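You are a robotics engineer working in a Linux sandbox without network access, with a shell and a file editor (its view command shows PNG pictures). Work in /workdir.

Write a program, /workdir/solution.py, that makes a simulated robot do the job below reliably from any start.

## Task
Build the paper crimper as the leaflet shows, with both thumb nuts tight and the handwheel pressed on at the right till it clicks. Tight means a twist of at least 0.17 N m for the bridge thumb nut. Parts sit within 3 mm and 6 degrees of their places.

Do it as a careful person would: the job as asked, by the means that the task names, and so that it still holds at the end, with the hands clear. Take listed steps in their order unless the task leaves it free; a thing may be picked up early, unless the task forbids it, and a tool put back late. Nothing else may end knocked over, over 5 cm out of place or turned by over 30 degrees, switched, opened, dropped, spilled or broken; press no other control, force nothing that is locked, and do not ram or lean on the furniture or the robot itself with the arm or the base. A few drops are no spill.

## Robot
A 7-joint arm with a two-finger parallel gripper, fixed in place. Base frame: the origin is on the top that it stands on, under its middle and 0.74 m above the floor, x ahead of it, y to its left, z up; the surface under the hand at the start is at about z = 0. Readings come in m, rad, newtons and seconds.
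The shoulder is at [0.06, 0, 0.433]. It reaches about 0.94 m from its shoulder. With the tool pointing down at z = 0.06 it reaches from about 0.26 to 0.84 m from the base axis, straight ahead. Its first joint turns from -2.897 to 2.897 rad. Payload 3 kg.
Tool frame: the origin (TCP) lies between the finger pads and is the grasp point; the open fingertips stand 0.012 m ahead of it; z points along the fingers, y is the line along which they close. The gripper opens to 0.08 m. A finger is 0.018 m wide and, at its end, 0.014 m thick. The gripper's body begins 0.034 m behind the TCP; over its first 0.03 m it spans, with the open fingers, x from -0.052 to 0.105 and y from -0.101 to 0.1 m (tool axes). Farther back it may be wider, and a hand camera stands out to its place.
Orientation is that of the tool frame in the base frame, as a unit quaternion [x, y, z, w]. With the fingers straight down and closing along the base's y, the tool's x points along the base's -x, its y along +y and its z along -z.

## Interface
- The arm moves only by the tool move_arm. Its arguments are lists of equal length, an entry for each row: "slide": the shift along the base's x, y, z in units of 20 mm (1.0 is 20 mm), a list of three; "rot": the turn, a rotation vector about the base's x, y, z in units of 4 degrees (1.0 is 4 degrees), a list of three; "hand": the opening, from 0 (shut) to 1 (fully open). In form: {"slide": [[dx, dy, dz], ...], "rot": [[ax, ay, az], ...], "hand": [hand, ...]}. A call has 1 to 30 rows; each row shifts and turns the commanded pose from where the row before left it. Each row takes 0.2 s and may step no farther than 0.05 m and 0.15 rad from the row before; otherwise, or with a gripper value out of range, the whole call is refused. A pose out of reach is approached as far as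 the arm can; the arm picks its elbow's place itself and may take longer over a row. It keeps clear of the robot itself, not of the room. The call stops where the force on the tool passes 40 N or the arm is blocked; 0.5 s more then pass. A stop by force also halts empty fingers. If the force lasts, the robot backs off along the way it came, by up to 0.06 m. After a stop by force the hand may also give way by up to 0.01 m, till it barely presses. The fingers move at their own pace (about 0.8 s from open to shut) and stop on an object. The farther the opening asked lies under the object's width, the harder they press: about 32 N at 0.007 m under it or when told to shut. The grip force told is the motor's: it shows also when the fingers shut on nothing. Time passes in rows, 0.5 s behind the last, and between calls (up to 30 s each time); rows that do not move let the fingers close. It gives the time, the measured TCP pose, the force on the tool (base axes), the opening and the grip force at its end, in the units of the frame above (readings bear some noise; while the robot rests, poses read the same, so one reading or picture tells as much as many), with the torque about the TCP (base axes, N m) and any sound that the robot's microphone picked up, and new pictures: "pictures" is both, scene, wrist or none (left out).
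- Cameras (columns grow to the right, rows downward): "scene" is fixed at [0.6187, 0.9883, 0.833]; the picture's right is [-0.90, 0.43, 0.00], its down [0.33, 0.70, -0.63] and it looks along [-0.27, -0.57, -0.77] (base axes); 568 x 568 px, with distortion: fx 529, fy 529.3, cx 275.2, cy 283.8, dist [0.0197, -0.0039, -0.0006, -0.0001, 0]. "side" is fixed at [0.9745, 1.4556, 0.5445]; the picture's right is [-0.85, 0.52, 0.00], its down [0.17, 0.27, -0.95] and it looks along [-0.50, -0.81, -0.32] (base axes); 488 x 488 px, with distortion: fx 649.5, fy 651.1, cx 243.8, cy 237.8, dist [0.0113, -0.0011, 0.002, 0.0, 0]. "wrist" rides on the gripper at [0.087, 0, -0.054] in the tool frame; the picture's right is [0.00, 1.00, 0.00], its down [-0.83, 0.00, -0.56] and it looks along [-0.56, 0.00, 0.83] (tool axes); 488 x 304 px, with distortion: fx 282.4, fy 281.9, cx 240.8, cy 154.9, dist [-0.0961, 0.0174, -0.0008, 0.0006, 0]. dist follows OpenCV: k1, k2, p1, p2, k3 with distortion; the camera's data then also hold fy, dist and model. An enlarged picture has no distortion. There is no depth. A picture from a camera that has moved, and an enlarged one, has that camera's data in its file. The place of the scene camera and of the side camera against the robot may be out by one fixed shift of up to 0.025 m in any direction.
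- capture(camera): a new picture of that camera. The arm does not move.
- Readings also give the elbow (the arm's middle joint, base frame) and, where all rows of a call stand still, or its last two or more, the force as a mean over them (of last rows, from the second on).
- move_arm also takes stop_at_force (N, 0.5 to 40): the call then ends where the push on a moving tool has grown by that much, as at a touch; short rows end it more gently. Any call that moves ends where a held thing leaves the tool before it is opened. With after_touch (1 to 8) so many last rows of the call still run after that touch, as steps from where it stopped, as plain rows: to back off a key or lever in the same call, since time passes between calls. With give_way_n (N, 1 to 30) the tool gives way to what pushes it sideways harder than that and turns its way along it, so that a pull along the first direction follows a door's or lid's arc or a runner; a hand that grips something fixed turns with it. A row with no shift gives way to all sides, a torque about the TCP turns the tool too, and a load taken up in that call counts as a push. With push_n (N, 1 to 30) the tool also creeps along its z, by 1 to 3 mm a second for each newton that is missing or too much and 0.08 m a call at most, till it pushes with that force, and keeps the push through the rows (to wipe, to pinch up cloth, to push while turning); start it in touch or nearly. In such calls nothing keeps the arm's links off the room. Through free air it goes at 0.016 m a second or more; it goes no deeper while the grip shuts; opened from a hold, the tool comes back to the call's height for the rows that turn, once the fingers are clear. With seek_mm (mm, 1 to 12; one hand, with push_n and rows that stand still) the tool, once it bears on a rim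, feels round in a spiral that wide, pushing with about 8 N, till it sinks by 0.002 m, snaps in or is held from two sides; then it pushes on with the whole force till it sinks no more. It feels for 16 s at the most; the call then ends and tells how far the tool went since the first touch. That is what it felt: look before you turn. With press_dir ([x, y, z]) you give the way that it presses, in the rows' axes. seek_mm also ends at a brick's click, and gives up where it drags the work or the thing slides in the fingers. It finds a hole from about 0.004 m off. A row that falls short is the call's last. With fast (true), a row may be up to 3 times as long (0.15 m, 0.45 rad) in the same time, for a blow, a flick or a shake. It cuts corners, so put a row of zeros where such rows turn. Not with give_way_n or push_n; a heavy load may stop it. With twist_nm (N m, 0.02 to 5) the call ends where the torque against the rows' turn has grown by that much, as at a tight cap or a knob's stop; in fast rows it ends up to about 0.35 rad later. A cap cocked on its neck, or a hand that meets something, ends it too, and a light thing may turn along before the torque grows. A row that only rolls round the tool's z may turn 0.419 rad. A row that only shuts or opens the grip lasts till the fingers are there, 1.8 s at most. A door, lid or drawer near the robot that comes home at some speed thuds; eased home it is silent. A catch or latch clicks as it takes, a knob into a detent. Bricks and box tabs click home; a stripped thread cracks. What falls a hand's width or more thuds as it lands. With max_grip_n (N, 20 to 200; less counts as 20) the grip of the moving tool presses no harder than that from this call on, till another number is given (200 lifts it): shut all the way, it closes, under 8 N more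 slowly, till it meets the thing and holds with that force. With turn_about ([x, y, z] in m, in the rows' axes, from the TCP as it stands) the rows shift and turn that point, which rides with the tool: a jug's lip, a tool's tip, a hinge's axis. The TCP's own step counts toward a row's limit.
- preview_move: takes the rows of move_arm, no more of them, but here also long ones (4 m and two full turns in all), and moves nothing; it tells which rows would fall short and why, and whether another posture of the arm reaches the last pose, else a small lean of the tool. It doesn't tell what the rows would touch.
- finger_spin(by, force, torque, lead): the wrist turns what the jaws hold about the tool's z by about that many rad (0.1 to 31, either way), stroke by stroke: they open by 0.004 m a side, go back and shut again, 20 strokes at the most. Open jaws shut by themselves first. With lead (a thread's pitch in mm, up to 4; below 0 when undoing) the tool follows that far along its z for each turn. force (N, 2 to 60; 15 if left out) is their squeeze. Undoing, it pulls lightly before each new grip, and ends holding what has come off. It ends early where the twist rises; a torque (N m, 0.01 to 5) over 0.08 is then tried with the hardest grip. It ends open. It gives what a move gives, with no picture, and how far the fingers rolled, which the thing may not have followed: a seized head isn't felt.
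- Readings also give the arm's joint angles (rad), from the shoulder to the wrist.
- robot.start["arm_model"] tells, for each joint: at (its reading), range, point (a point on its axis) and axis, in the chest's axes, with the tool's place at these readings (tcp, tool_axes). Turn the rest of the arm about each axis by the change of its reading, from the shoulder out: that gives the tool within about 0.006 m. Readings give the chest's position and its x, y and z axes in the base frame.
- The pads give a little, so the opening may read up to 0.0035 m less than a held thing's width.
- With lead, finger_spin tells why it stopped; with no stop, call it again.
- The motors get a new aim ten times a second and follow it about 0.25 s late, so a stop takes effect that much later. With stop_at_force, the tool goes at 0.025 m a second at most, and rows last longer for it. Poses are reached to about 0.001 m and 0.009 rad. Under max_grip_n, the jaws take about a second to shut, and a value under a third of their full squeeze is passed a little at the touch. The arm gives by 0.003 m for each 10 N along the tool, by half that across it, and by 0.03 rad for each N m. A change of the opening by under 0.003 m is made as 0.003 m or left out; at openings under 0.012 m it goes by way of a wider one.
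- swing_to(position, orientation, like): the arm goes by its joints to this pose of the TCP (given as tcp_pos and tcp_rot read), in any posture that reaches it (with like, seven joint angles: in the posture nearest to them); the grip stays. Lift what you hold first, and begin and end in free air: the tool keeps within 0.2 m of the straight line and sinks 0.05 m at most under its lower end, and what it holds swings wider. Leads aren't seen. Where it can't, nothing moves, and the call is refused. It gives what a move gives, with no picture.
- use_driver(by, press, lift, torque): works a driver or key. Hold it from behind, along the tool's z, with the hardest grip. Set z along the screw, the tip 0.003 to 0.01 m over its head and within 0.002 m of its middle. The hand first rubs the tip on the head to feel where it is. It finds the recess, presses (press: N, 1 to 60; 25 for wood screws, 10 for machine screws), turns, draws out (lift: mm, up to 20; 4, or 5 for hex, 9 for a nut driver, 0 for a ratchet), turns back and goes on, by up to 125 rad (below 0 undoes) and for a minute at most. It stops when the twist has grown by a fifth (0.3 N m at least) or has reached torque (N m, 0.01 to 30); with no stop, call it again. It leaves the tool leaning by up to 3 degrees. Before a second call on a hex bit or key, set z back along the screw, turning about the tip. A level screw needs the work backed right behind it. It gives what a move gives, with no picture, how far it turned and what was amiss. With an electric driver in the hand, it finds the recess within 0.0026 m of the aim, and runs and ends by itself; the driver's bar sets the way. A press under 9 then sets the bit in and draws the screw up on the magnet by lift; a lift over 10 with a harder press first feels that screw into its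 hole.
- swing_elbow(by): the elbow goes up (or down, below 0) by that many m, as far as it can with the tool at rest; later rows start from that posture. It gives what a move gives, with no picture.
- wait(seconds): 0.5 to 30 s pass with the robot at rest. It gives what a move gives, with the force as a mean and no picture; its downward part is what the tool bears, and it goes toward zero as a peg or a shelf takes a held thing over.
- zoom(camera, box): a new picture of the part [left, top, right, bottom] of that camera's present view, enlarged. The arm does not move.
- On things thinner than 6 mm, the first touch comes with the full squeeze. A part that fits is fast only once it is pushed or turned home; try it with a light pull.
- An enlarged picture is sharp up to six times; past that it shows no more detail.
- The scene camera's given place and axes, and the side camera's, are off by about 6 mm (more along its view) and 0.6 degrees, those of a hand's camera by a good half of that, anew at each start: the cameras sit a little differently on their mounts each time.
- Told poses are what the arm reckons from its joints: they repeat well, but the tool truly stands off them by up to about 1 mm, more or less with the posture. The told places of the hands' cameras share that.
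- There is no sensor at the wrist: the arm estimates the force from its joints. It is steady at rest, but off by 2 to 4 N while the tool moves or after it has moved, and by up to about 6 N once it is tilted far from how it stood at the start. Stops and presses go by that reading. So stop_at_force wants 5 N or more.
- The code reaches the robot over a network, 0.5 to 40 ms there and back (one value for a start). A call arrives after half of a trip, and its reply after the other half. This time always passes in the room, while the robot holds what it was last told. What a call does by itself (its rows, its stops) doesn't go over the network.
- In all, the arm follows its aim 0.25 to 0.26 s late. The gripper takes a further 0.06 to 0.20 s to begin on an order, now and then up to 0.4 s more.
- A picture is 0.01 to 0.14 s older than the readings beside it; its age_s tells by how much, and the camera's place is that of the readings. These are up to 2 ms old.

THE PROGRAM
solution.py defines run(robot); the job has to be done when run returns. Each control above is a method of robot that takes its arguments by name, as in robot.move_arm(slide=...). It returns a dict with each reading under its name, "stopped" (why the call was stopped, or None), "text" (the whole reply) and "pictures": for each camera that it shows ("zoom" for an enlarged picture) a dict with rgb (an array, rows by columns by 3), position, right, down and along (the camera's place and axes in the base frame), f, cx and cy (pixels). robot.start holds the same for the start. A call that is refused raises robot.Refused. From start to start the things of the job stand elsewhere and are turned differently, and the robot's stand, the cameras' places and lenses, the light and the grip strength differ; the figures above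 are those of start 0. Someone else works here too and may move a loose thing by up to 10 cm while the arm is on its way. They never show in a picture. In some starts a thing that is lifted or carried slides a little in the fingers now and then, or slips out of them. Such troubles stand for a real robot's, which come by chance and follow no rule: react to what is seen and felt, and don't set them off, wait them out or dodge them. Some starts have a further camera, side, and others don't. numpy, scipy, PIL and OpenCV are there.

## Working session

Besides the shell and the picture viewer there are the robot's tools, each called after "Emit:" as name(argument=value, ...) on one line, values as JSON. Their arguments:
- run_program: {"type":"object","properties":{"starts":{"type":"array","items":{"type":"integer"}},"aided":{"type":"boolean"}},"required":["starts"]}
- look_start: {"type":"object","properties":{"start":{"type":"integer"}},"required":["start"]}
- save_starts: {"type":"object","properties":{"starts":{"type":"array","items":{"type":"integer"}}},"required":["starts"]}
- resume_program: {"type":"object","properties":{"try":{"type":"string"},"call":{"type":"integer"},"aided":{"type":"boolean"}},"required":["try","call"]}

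Start 0 reads:
time_s: 0.0
tcp_pos: [0.4133, 0.2544, 0.3983]
tcp_rot: [0.0, 1.0, 0.0, 0.0]
ft_force: [0.0, 0.0, 0.0]
ft_torque: [0.0, 0.0, 0.0]
gripper_width: 0.08
grasp_force: 0.0
joint angles: [0.749, -0.3, -0.122, 2.484, -0.044, 0.956, 0.66]
elbow: [0.0561, -0.0179, 0.7591]
chest position: [0.0001, 0.0, 0.433]
chest axes: [[1.0, -0.0002, 0.0], [0.0002, 1.0, 0.0], [0.0, 0.0, 1.0]]
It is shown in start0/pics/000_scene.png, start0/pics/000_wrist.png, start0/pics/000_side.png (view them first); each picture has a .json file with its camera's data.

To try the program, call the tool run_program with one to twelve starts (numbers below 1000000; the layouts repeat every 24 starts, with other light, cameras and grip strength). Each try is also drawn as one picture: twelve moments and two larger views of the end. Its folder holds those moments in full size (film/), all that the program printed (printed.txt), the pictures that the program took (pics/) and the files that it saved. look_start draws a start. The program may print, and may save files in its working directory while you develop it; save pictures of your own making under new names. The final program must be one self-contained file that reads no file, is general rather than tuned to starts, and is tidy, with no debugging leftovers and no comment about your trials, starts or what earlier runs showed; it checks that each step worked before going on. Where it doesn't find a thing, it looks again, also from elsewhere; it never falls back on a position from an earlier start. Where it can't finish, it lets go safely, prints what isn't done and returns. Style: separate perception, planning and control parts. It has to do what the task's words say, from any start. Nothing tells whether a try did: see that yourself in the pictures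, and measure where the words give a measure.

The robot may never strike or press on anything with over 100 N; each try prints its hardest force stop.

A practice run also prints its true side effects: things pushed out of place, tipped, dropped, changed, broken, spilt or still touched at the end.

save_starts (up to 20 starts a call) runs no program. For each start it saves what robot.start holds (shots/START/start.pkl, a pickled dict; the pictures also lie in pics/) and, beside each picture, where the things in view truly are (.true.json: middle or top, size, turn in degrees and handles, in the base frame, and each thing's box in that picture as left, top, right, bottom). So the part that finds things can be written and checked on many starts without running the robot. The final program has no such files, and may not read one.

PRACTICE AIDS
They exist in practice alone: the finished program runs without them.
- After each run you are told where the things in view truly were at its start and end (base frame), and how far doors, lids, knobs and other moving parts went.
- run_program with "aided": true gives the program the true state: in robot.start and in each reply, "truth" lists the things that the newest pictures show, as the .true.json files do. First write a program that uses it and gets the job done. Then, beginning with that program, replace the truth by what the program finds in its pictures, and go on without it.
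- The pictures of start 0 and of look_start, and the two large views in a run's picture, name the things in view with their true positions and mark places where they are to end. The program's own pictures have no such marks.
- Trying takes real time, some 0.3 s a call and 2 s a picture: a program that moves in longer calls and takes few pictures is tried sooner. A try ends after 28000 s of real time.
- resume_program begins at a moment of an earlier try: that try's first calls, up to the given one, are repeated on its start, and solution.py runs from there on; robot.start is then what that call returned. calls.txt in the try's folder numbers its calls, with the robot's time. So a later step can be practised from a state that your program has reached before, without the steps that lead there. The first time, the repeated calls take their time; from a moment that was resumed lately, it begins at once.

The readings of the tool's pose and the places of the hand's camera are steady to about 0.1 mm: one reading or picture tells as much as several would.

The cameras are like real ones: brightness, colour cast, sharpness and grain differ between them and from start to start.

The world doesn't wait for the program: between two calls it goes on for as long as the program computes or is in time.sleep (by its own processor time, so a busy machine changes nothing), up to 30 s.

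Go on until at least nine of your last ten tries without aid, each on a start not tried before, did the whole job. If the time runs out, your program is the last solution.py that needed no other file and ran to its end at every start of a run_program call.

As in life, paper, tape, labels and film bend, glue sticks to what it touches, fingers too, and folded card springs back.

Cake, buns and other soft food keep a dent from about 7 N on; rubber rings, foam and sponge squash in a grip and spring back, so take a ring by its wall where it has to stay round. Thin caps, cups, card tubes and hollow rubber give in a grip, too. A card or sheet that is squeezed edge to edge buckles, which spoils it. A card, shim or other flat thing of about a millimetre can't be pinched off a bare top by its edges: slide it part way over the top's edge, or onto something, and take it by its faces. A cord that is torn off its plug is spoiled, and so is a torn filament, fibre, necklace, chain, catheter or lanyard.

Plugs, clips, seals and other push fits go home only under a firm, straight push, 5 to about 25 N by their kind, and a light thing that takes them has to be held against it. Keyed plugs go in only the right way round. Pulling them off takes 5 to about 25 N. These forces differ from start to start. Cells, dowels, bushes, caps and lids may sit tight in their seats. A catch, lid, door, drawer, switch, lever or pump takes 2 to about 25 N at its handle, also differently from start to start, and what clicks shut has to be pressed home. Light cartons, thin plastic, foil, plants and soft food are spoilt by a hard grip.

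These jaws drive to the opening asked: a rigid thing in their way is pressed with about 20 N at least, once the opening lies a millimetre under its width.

```bash
cd /workdir; ls -laR . | head -50; nproc; free -g; python3 -c "import cv2, numpy, scipy; print(cv2.__version__, numpy.__version__, scipy.__version__)"; python3 --version
```

```text
.:
total 16
drwxr-xr-x  4 agent agent 4096 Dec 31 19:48 .
drwxr-xr-x 22 root  root  4096 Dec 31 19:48 ..
drwxr-xr-x  2 agent agent 4096 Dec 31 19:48 pics
drwxr-xr-x  3 agent agent 4096 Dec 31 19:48 start0

./pics:
total 8
drwxr-xr-x 2 agent agent 4096 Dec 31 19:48 .
drwxr-xr-x 4 agent agent 4096 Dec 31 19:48 ..

./start0:
total 12
drwxr-xr-x 3 agent agent 4096 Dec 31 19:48 .
drwxr-xr-x 4 agent agent 4096 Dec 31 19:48 ..
drwxr-xr-x 2 agent agent 4096 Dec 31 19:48 pics

./start0/pics:
total 980
drwxr-xr-x 2 agent agent   4096 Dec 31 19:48 .
drwxr-xr-x 3 agent agent   4096 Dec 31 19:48 ..
-rw-r--r-- 1 agent agent    277 Jan  1  1970 000_scene.json
-rw-r--r-- 1 agent agent 471637 Jan  1  1970 000_scene.png
-rw-r--r-- 1 agent agent    272 Jan  1  1970 000_side.json
-rw-r--r-- 1 agent agent 325856 Jan  1  1970 000_side.png
-rw-r--r-- 1 agent agent    274 Jan  1  1970 000_wrist.json
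-rw-r--r-- 1 agent agent 178788 Jan  1  1970 000_wrist.png
2
               total        used        free      shared  buff/cache   available
Mem:               3           0           3           0           0           3
Swap:              0           0           0
4.12.0 2.3.5 1.16.1
Python 3.13.15
```

View /workdir/start0/pics/000_scene.png

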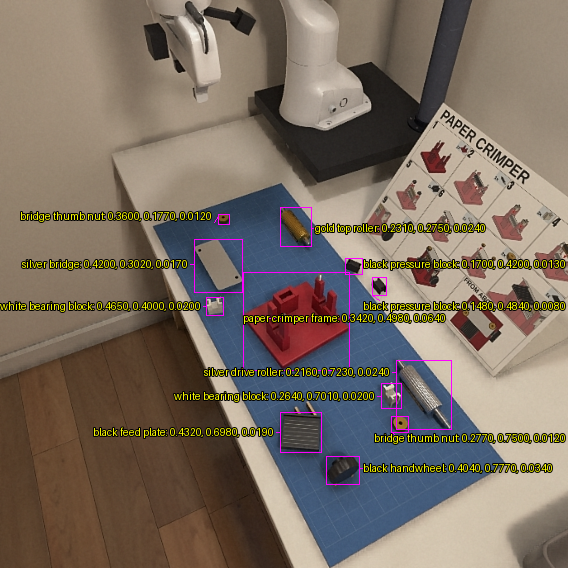

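View /workdir/start0/pics/000_wrist.png

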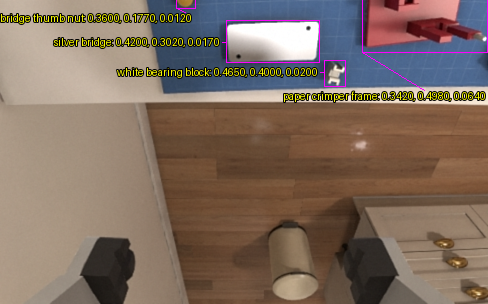

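View /workdir/start0/pics/000_side.png

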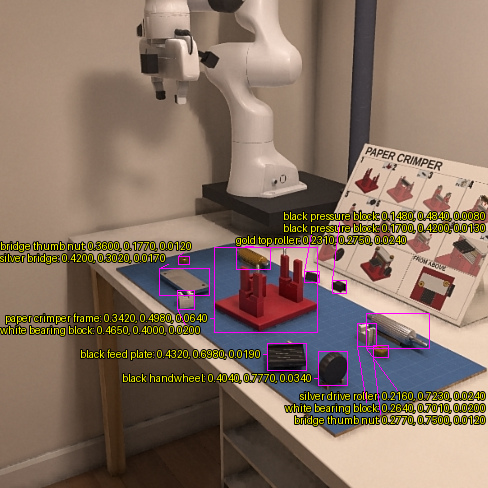

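Emit:
save_starts(starts=[0,1,2,3,4,5,6,7,8,9,10,11])

```text
shots/0: start.pkl, pics/000_scene.true.json, pics/000_wrist.true.json, pics/000_side.true.json
shots/1: start.pkl, pics/000_scene.true.json, pics/000_wrist.true.json, pics/000_side.true.json
shots/2: start.pkl, pics/000_scene.true.json, pics/000_wrist.true.json, pics/000_side.true.json
shots/3: start.pkl, pics/000_scene.true.json, pics/000_wrist.true.json, pics/000_side.true.json
shots/4: start.pkl, pics/000_scene.true.json, pics/000_wrist.true.json, pics/000_side.true.json
shots/5: start.pkl, pics/000_scene.true.json, pics/000_wrist.true.json, pics/000_side.true.json
shots/6: start.pkl, pics/000_scene.true.json, pics/000_wrist.true.json, pics/000_side.true.json
shots/7: start.pkl, pics/000_scene.true.json, pics/000_wrist.true.json, pics/000_side.true.json
shots/8: start.pkl, pics/000_scene.true.json, pics/000_wrist.true.json, pics/000_side.true.json
shots/9: start.pkl, pics/000_scene.true.json, pics/000_wrist.true.json, pics/000_side.true.json
shots/10: start.pkl, pics/000_scene.true.json, pics/000_wrist.true.json, pics/000_side.true.json
shots/11: start.pkl, pics/000_scene.true.json, pics/000_wrist.true.json, pics/000_side.true.json
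```

```bash
cd /workdir; cat start0/pics/*.json; ls -R shots | head -40
```

```text
{"position": [0.6187, 0.9883, 0.833], "right": [-0.9028, 0.4301, 0.0], "down": [0.3331, 0.6991, -0.6327], "along": [-0.2721, -0.5712, -0.7744], "f": 529.0, "cx": 275.2, "cy": 283.8, "fy": 529.3, "dist": [0.0197, -0.0039, -0.0006, -0.0001, 0], "model": "radial", "age_s": 0.023}{"position": [0.9745, 1.4556, 0.5445], "right": [-0.8527, 0.5224, 0.0], "down": [0.1653, 0.2699, -0.9486], "along": [-0.4955, -0.8089, -0.3165], "f": 649.5, "cx": 243.8, "cy": 237.8, "fy": 651.1, "dist": [0.0113, -0.0011, 0.002, 0.0, 0], "model": "radial", "age_s": 0.036}{"position": [0.3261, 0.2546, 0.4522], "right": [0.0008, 1.0, 0.0001], "down": [0.8266, -0.0007, 0.5629], "along": [0.5629, -0.0003, -0.8266], "f": 282.4, "cx": 240.8, "cy": 154.9, "fy": 281.9, "dist": [-0.0961, 0.0174, -0.0008, 0.0006, 0], "model": "radial", "age_s": 0.05}shots:
0
1
10
11
2
3
4
5
6
7
8
9

shots/0:
pics
start.pkl

shots/0/pics:
000_scene.json
000_scene.png
000_scene.true.json
000_side.json
000_side.png
000_side.true.json
000_wrist.json
000_wrist.png
000_wrist.true.json

shots/1:
pics
start.pkl

shots/1/pics:
000_scene.json
000_scene.png
000_scene.true.json
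000_side.json
000_side.png
000_side.true.json
```

```bash
cd /workdir; cat shots/0/pics/000_scene.true.json; echo; cat shots/0/pics/000_wrist.true.json; echo; python3 -c "
import pickle
d=pickle.load(open('shots/0/start.pkl','rb'))
for k,v in d.items():
    if k=='pictures':
        for c,p in v.items(): print(c,{a:(b if a!='rgb' else b.shape) for a,b in p.items()})
    else: print(k,v)
"
```

```text
{"time_s": 0.0, "things": [{"name": "paper crimper frame", "centre": [0.342, 0.498, 0.064], "size": [0.15, 0.135, 0.116], "yaw": 9.0, "tilt": 0, "foot_top_z": [0.006, 0.122], "box": [243, 272, 349, 370]}, {"name": "silver drive roller", "centre": [0.216, 0.723, 0.024], "size": [0.028, 0.028, 0.14], "yaw": -5.0, "tilt": 90, "foot_top_z": [0.01, 0.038], "box": [396, 360, 451, 429]}, {"name": "gold top roller", "centre": [0.231, 0.275, 0.024], "size": [0.028, 0.028, 0.124], "yaw": 2.0, "tilt": 90, "foot_top_z": [0.01, 0.038], "box": [280, 207, 311, 246]}, {"name": "white bearing block", "centre": [0.465, 0.4, 0.02], "size": [0.016, 0.028, 0.028], "yaw": 78.0, "tilt": 0, "foot_top_z": [0.006, 0.034], "box": [206, 297, 223, 315]}, {"name": "black pressure block", "centre": [0.17, 0.42, 0.013], "size": [0.016, 0.028, 0.016], "yaw": -132.0, "tilt": 18, "foot_top_z": [0.0, 0.025], "box": [345, 258, 362, 274]}, {"name": "white bearing block", "centre": [0.264, 0.701, 0.02], "size": [0.016, 0.028, 0.028], "yaw": 0.0, "tilt": 0, "foot_top_z": [0.006, 0.034], "box": [381, 383, 401, 408]}, {"name": "black pressure block", "centre": [0.148, 0.484, 0.008], "size": [0.016, 0.028, 0.016], "yaw": -177.0, "tilt": 0, "foot_top_z": [0.0, 0.016], "box": [372, 277, 386, 295]}, {"name": "silver bridge", "centre": [0.42, 0.302, 0.017], "size": [0.132, 0.054, 0.007], "yaw": 92.0, "tilt": 0, "foot_top_z":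 [0.013, 0.02], "box": [194, 239, 242, 292]}, {"name": "black feed plate", "centre": [0.432, 0.698, 0.019], "size": [0.056, 0.06, 0.025], "yaw": 59.0, "tilt": 3, "foot_top_z": [0.005, 0.033], "box": [280, 412, 321, 452]}, {"name": "bridge thumb nut", "centre": [0.36, 0.177, 0.012], "size": [0.025, 0.025, 0.012], "yaw": -131.0, "tilt": 0, "foot_top_z": [0.006, 0.018], "box": [218, 214, 229, 224]}, {"name": "bridge thumb nut", "centre": [0.277, 0.75, 0.012], "size": [0.025, 0.025, 0.012], "yaw": -144.0, "tilt": 0, "foot_top_z": [0.006, 0.018], "box": [391, 416, 408, 432]}, {"name": "black handwheel", "centre": [0.404, 0.777, 0.034], "size": [0.05, 0.05, 0.024], "yaw": -88.0, "tilt": 90, "foot_top_z": [0.009, 0.059], "box": [326, 456, 359, 484]}]}
{"time_s": 0.0, "things": [{"name": "paper crimper frame", "centre": [0.342, 0.498, 0.064], "size": [0.15, 0.135, 0.116], "yaw": 9.0, "tilt": 0, "foot_top_z": [0.006, 0.122], "box": [362, -10, 487, 52]}, {"name": "silver drive roller", "centre": [0.216, 0.723, 0.024], "size": [0.028, 0.028, 0.14], "yaw": -5.0, "tilt": 90, "foot_top_z": [0.01, 0.038]}, {"name": "gold top roller", "centre": [0.231, 0.275, 0.024], "size": [0.028, 0.028, 0.124], "yaw": 2.0, "tilt": 90, "foot_top_z": [0.01, 0.038]}, {"name": "white bearing block", "centre": [0.465, 0.4, 0.02], "size": [0.016, 0.028, 0.028], "yaw": 78.0, "tilt": 0, "foot_top_z": [0.006, 0.034], "box": [324, 60, 345, 86]}, {"name": "black pressure block", "centre": [0.17, 0.42, 0.013], "size": [0.016, 0.028, 0.016], "yaw": -132.0, "tilt": 18, "foot_top_z": [0.0, 0.025]}, {"name": "white bearing block", "centre": [0.264, 0.701, 0.02], "size": [0.016, 0.028, 0.028], "yaw": 0.0, "tilt": 0, "foot_top_z": [0.006, 0.034]}, {"name": "black pressure block", "centre": [0.148, 0.484, 0.008], "size":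 [0.016, 0.028, 0.016], "yaw": -177.0, "tilt": 0, "foot_top_z": [0.0, 0.016]}, {"name": "silver bridge", "centre": [0.42, 0.302, 0.017], "size": [0.132, 0.054, 0.007], "yaw": 92.0, "tilt": 0, "foot_top_z": [0.013, 0.02], "box": [226, 20, 319, 62]}, {"name": "black feed plate", "centre": [0.432, 0.698, 0.019], "size": [0.056, 0.06, 0.025], "yaw": 59.0, "tilt": 3, "foot_top_z": [0.005, 0.033]}, {"name": "bridge thumb nut", "centre": [0.36, 0.177, 0.012], "size": [0.025, 0.025, 0.012], "yaw": -131.0, "tilt": 0, "foot_top_z": [0.006, 0.018], "box": [176, -13, 195, 8]}, {"name": "bridge thumb nut", "centre": [0.277, 0.75, 0.012], "size": [0.025, 0.025, 0.012], "yaw": -144.0, "tilt": 0, "foot_top_z": [0.006, 0.018]}, {"name": "black handwheel", "centre": [0.404, 0.777, 0.034], "size": [0.05, 0.05, 0.024], "yaw": -88.0, "tilt": 90, "foot_top_z": [0.009, 0.059]}]}
stopped None
text time_s: 0.0
tcp_pos: [0.4133, 0.2544, 0.3983]
tcp_rot: [0.0, 1.0, 0.0, 0.0]
ft_force: [0.0, 0.0, 0.0]
ft_torque: [0.0, 0.0, 0.0]
gripper_width: 0.08
grasp_force: 0.0
joint angles: [0.749, -0.3, -0.122, 2.484, -0.044, 0.956, 0.66]
elbow: [0.0561, -0.0179, 0.7591]
chest position: [0.0001, 0.0, 0.433]
chest axes: [[1.0, -0.0002, 0.0], [0.0002, 1.0, 0.0], [0.0, 0.0, 1.0]]
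time_s 0.0
tcp_pos [0.4133, 0.2544, 0.3983]
tcp_rot [0.0, 1.0, 0.0, 0.0]
ft_force [0.0, 0.0, 0.0]
ft_torque [0.0, 0.0, 0.0]
gripper_width 0.08
grasp_force 0.0
joint angles [0.749, -0.3, -0.122, 2.484, -0.044, 0.956, 0.66]
elbow [0.0561, -0.0179, 0.7591]
chest position [0.0001, 0.0, 0.433]
chest axes [[1.0, -0.0002, 0.0], [0.0002, 1.0, 0.0], [0.0, 0.0, 1.0]]
scene {'position': array([0.6187, 0.9883, 0.833 ]), 'right': array([-0.9028,  0.4301,  0.    ]), 'down': array([ 0.3331,  0.6991, -0.6327]), 'along': array([-0.2721, -0.5712, -0.7744]), 'f': 529.0, 'cx': 275.2, 'cy': 283.8, 'fy': 529.3, 'dist': array([ 0.0197, -0.0039, -0.0006, -0.0001,  0.    ]), 'model': 'radial', 'age_s': 0.023, 'rgb': (568, 568, 3)}
wrist {'position': array([0.3261, 0.2546, 0.4522]), 'right': array([8.e-04, 1.e+00, 1.e-04]), 'down': array([ 8.266e-01, -7.000e-04,  5.629e-01]), 'along': array([ 5.629e-01, -3.000e-04, -8.266e-01]), 'f': 282.4, 'cx': 240.8, 'cy': 154.9, 'fy': 281.9, 'dist': array([-0.0961,  0.0174, -0.0008,  0.0006,  0.    ]), 'model': 'radial', 'age_s': 0.05, 'rgb': (304, 488, 3)}
side {'position': array([0.9745, 1.4556, 0.5445]), 'right': array([-0.8527,  0.5224,  0.    ]), 'down': array([ 0.1653,  0.2699, -0.9486]), 'along': array([-0.4955, -0.8089, -0.3165]), 'f': 649.5, 'cx': 243.8, 'cy': 237.8, 'fy': 651.1, 'dist': array([ 0.0113, -0.0011,  0.002 ,  0.    ,  0.    ]), 'model': 'radial', 'age_s': 0.036, 'rgb': (488, 488, 3)}
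arm_model {'at': [0.74944, -0.30072, -0.12147, 2.4836, -0.04381, 0.95679, 0.65886], 'range': [[-2.86234, 2.86234], [-1.72788, 1.72788], [-2.86234, 2.86234], [0.10472, 3.03687], [-2.86234, 2.86234], [-0.57596, 3.12414], [-3.64774, 2.07694]], 'point': [[0.06, 0.0, 0.0], [0.06, 0.0, 0.0], [-0.0085, -0.0637, 0.3019], [0.0556, -0.0178, 0.3261], [0.3436, 0.2005, 0.1723], [0.3436, 0.2005, 0.1723], [0.4132, 0.2544, 0.0653]], 'axis': [[0.0, 0.0, 1.0], [-0.6812, 0.7321, 0.0], [-0.2168, -0.2017, 0.9551], [-0.5915, 0.8055, 0.0359], [0.6465, 0.5003, -0.576], [-0.612, 0.7909, 0.0001], [0.0, 0.0002, -1.0]], 'slides': [False, False, False, False, False, False, False], 'tcp': [0.4132, 0.2544, -0.0347], 'tool_axes': [[-1.0, 0.0004, 0.0], [0.0004, 1.0, 0.0002], [0.0, 0.0002, -1.0]]}
```

```bash
cd /workdir; mkdir -p tmp; python3 -c "
from PIL import Image
W=Image.new('RGB',(568*3,568*2))
for i in range(6): W.paste(Image.open(f'shots/{i}/pics/000_scene.png'),(568*(i%3),568*(i//3)))
W.save('tmp/s0.png')
W=Image.new('RGB',(568*3,568*2))
for i in range(6): W.paste(Image.open(f'shots/{i+6}/pics/000_scene.png'),(568*(i%3),568*(i//3)))
W.save('tmp/s1.png')
"
```

```text
(no output)
```

View /workdir/tmp/s0.png

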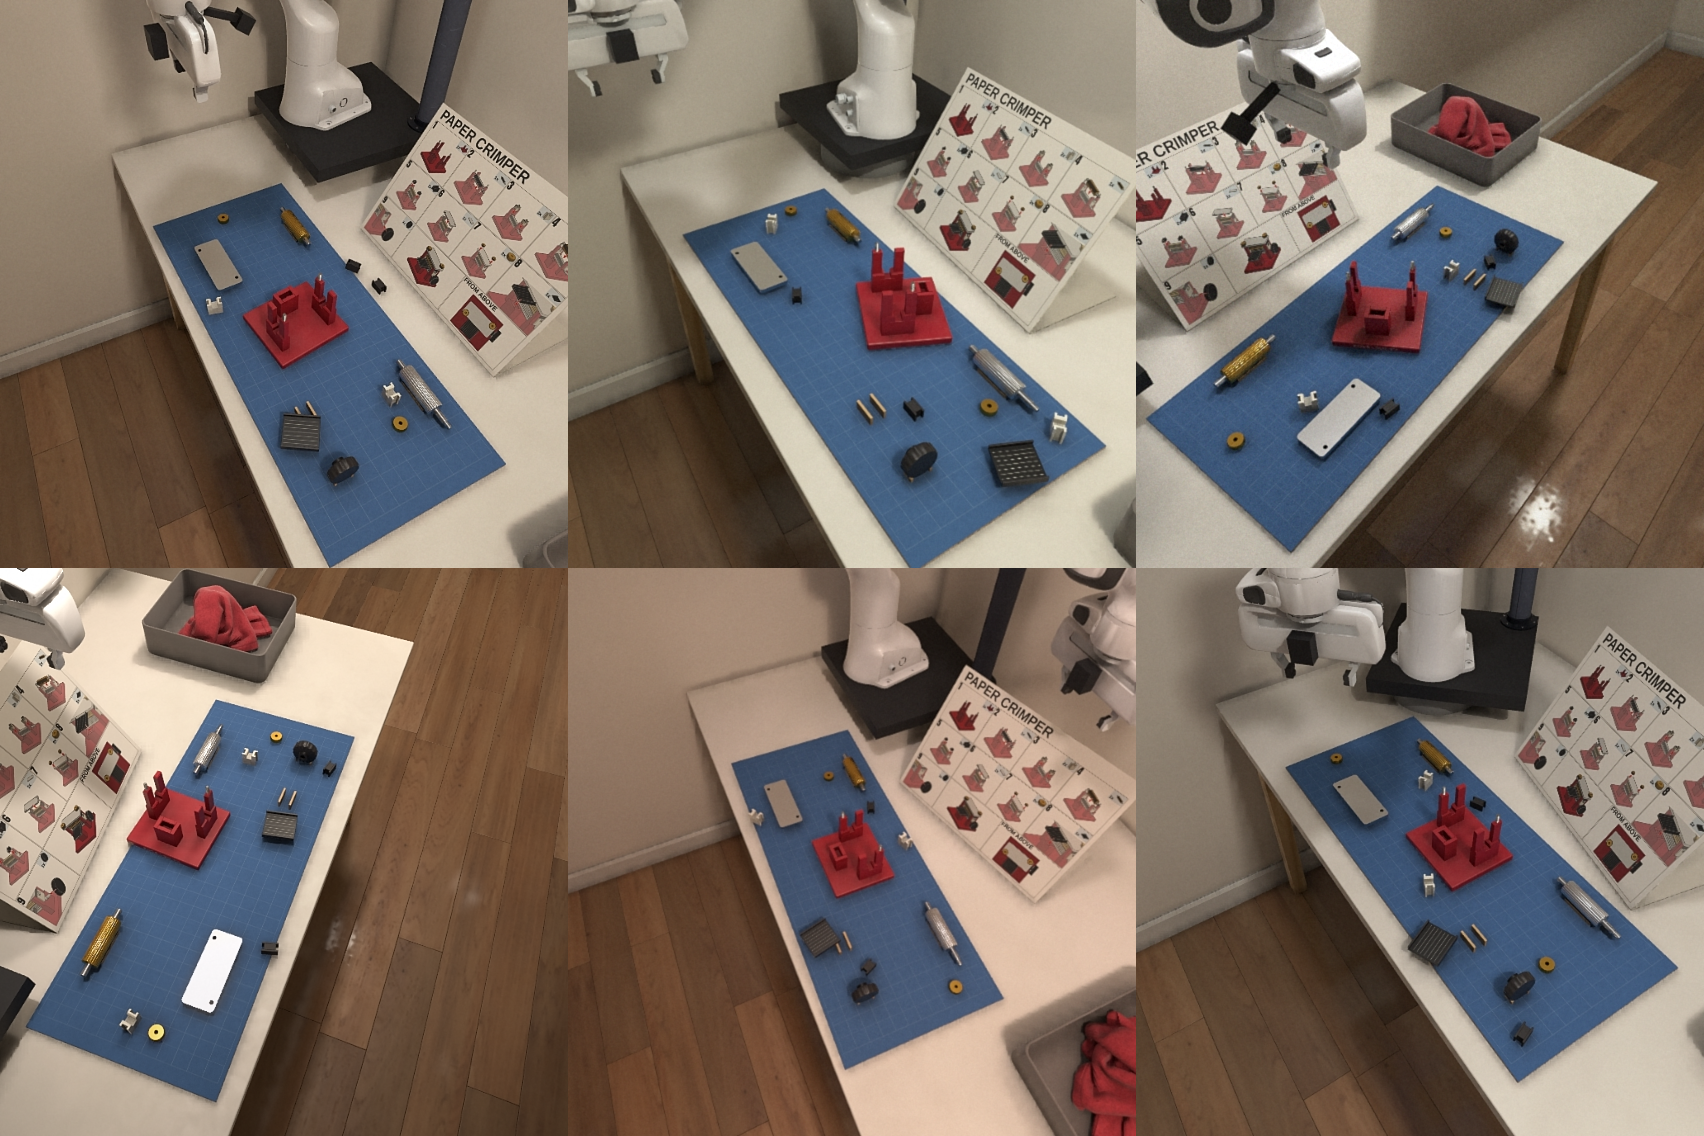

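```bash
cd /workdir; cat > solution.py <<'EOF'
import numpy as np
from PIL import Image
def run(robot):
    for i,b in enumerate([[360,90,568,380],[400,120,500,220],[460,150,568,258],[365,180,465,280],[430,210,530,310],[468,250,568,350],[430,270,530,370],[390,225,470,305],[235,265,355,375]]):
        r=robot.zoom(camera='scene',box=b)
        print({k:v for k,v in r['pictures']['zoom'].items() if k!='rgb'}, r['pictures']['zoom']['rgb'].shape, r['time_s'] if 'time_s' in r else None)
    for i,b in enumerate([[320,130,488,330],[345,160,425,240],[408,165,488,245],[330,210,410,290],[400,230,488,320],[205,235,325,340]]):
        r=robot.zoom(camera='side',box=b)
    print(r.keys(), r['text'])
EOF
```

```text
(no output)
```

Emit:
run_program(starts=[0], aided=true)

```text
start 0: the program ran to its end; ended at 0 s after 15 calls; force stops 0; side effects: none; picture: runs/002_start0/film.png
truly, at the start (base frame, m): paper crimper frame middle [0.342, 0.498, 0.064], turned 9.0 degrees; silver drive roller middle [0.216, 0.723, 0.024], turned -5.0 degrees; gold top roller middle [0.231, 0.275, 0.024], turned 2.0 degrees; white bearing block middle [0.465, 0.4, 0.02], turned 78.0 degrees; black pressure block middle [0.17, 0.42, 0.013], turned -132.0 degrees; white bearing block middle [0.264, 0.701, 0.02], turned 0.0 degrees; black pressure block middle [0.148, 0.484, 0.008], turned -177.0 degrees; silver bridge middle [0.42, 0.302, 0.017], turned 92.0 degrees; black feed plate middle [0.432, 0.698, 0.019], turned 59.0 degrees; bridge thumb nut middle [0.36, 0.177, 0.012], turned -131.0 degrees; bridge thumb nut middle [0.277, 0.75, 0.012], turned -144.0 degrees; black handwheel middle [0.404, 0.777, 0.034], turned -88.0 degrees
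truly, at the end (base frame, m): paper crimper frame middle [0.342, 0.498, 0.064], turned 9.0 degrees; silver drive roller middle [0.216, 0.723, 0.024], turned -5.0 degrees; gold top roller middle [0.231, 0.275, 0.024], turned 2.0 degrees; white bearing block middle [0.465, 0.4, 0.02], turned 78.0 degrees; black pressure block middle [0.17, 0.42, 0.013], turned -132.0 degrees; white bearing block middle [0.264, 0.701, 0.02], turned 0.0 degrees; black pressure block middle [0.148, 0.484, 0.008], turned -177.0 degrees; silver bridge middle [0.42, 0.302, 0.017], turned 92.0 degrees; black feed plate middle [0.432, 0.698, 0.019], turned 59.0 degrees; bridge thumb nut middle [0.36, 0.177, 0.012], turned -131.0 degrees; bridge thumb nut middle [0.277, 0.75, 0.012], turned -144.0 degrees; black handwheel middle [0.404, 0.777, 0.034], turned -88.0 degrees
{'position': array([0.6187, 0.9883, 0.833 ]), 'right': array([-0.9028,  0.4301,  0.    ]), 'down': array([ 0.3331,  0.6991, -0.6327]), 'along': array([-0.2721, -0.5712, -0.7744]), 'f': 1039.5, 'cx': -8.0, 'cy': 379.1, 'age_s': 0.053} (568, 568, 3) None
{'position': array([0.6187, 0.9883, 0.833 ]), 'right': array([-0.9028,  0.4301,  0.    ]), 'down': array([ 0.3331,  0.6991, -0.6327]), 'along': array([-0.2721, -0.5712, -0.7744]), 'f': 3013.8, 'cx': -708.6, 'cy': 929.5, 'age_s': 0.04} (568, 568, 3) None
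{'position': array([0.6187, 0.9883, 0.833 ]), 'right': array([-0.9028,  0.4301,  0.    ]), 'down': array([ 0.3331,  0.6991, -0.6327]), 'along': array([-0.2721, -0.5712, -0.7744]), 'f': 2790.3, 'cx': -969.8, 'cy': 702.5, 'age_s': 0.026} (568, 568, 3) None
{'position': array([0.6187, 0.9883, 0.833 ]), 'right': array([-0.9028,  0.4301,  0.    ]), 'down': array([ 0.3331,  0.6991, -0.6327]), 'along': array([-0.2721, -0.5712, -0.7744]), 'f': 3011.3, 'cx': -510.2, 'cy': 589.4, 'age_s': 0.046} (568, 568, 3) None
{'position': array([0.6187, 0.9883, 0.833 ]), 'right': array([-0.9028,  0.4301,  0.    ]), 'down': array([ 0.3331,  0.6991, -0.6327]), 'along': array([-0.2721, -0.5712, -0.7744]), 'f': 3011.3, 'cx': -878.1, 'cy': 418.9, 'age_s': 0.023} (568, 568, 3) None
{'position': array([0.6187, 0.9883, 0.833 ]), 'right': array([-0.9028,  0.4301,  0.    ]), 'down': array([ 0.3331,  0.6991, -0.6327]), 'along': array([-0.2721, -0.5712, -0.7744]), 'f': 3013.8, 'cx': -1093.7, 'cy': 191.8, 'age_s': 0.033} (568, 568, 3) None
{'position': array([0.6187, 0.9883, 0.833 ]), 'right': array([-0.9028,  0.4301,  0.    ]), 'down': array([ 0.3331,  0.6991, -0.6327]), 'along': array([-0.2721, -0.5712, -0.7744]), 'f': 3011.3, 'cx': -878.1, 'cy': 78.2, 'age_s': 0.02} (568, 568, 3) None
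{'position': array([0.6187, 0.9883, 0.833 ]), 'right': array([-0.9028,  0.4301,  0.    ]), 'down': array([ 0.3331,  0.6991, -0.6327]), 'along': array([-0.2721, -0.5712, -0.7744]), 'f': 3762.6, 'cx': -815.2, 'cy': 417.4, 'age_s': 0.04} (568, 568, 3) None
{'position': array([0.6187, 0.9883, 0.833 ]), 'right': array([-0.9028,  0.4301,  0.    ]), 'down': array([ 0.3331,  0.6991, -0.6327]), 'along': array([-0.2721, -0.5712, -0.7744]), 'f': 2504.9, 'cx': 190.2, 'cy': 112.5, 'age_s': 0.027} (568, 568, 3) None
dict_keys(['stopped', 'text', '4.07 times; it has an f, cx and cy of its own', 'truth', 'pictures']) 4.07 times; it has an f, cx and cy of its own
```

```bash
cd /workdir; ls -R runs/002_start0 | head -80; cat runs/002_start0/calls.txt
```

```text
runs/002_start0:
calls.txt
film
film.png
pics
printed.txt
solution.py

runs/002_start0/film:
00_0s.png
01_0s.png
02_0s.png
03_0s.png
04_0s.png
05_0s.png
06_0s.png
07_0s.png
08_0s.png
09_0s.png
10_0s.png
11_0s.png

runs/002_start0/pics:
000_scene.json
000_scene.png
000_side.json
000_side.png
000_wrist.json
000_wrist.png
001_zoom.json
001_zoom.png
002_zoom.json
002_zoom.png
003_zoom.json
003_zoom.png
004_zoom.json
004_zoom.png
005_zoom.json
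005_zoom.png
006_zoom.json
006_zoom.png
007_zoom.json
007_zoom.png
008_zoom.json
008_zoom.png
009_zoom.json
009_zoom.png
010_zoom.json
010_zoom.png
011_zoom.json
011_zoom.png
012_zoom.json
012_zoom.png
013_zoom.json
013_zoom.png
014_zoom.json
014_zoom.png
015_zoom.json
015_zoom.png
1 0.0 s zoom
2 0.1 s zoom
3 0.1 s zoom
4 0.1 s zoom
5 0.1 s zoom
6 0.1 s zoom
7 0.1 s zoom
8 0.1 s zoom
9 0.2 s zoom
10 0.2 s zoom
11 0.2 s zoom
12 0.2 s zoom
13 0.2 s zoom
14 0.3 s zoom
15 0.3 s zoom
```

```bash
cd /workdir; cat > tmp/mont.py <<'EOF'
import sys
from PIL import Image
def mont(files,out,cols=3,scale=1.0):
    ims=[Image.open(f).convert('RGB') for f in files]
    w=max(i.width for i in ims);h=max(i.height for i in ims)
    rows=(len(ims)+cols-1)//cols
    W=Image.new('RGB',(w*cols,h*rows))
    for k,i in enumerate(ims): W.paste(i,(w*(k%cols),h*(k//cols)))
    if scale!=1: W=W.resize((int(W.width*scale),int(W.height*scale)),Image.LANCZOS)
    W.save(out)
if __name__=='__main__':
    mont(sys.argv[4:],sys.argv[1],int(sys.argv[2]),float(sys.argv[3]))
EOF
python3 tmp/mont.py tmp/a.png 3 1 runs/002_start0/pics/00[1-6]_zoom.png;  python3 tmp/mont.py tmp/b.png 3 1 runs/002_start0/pics/00[7-9]_zoom.png runs/002_start0/pics/01[0-5]_zoom.png
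```

```text
(no output)
```

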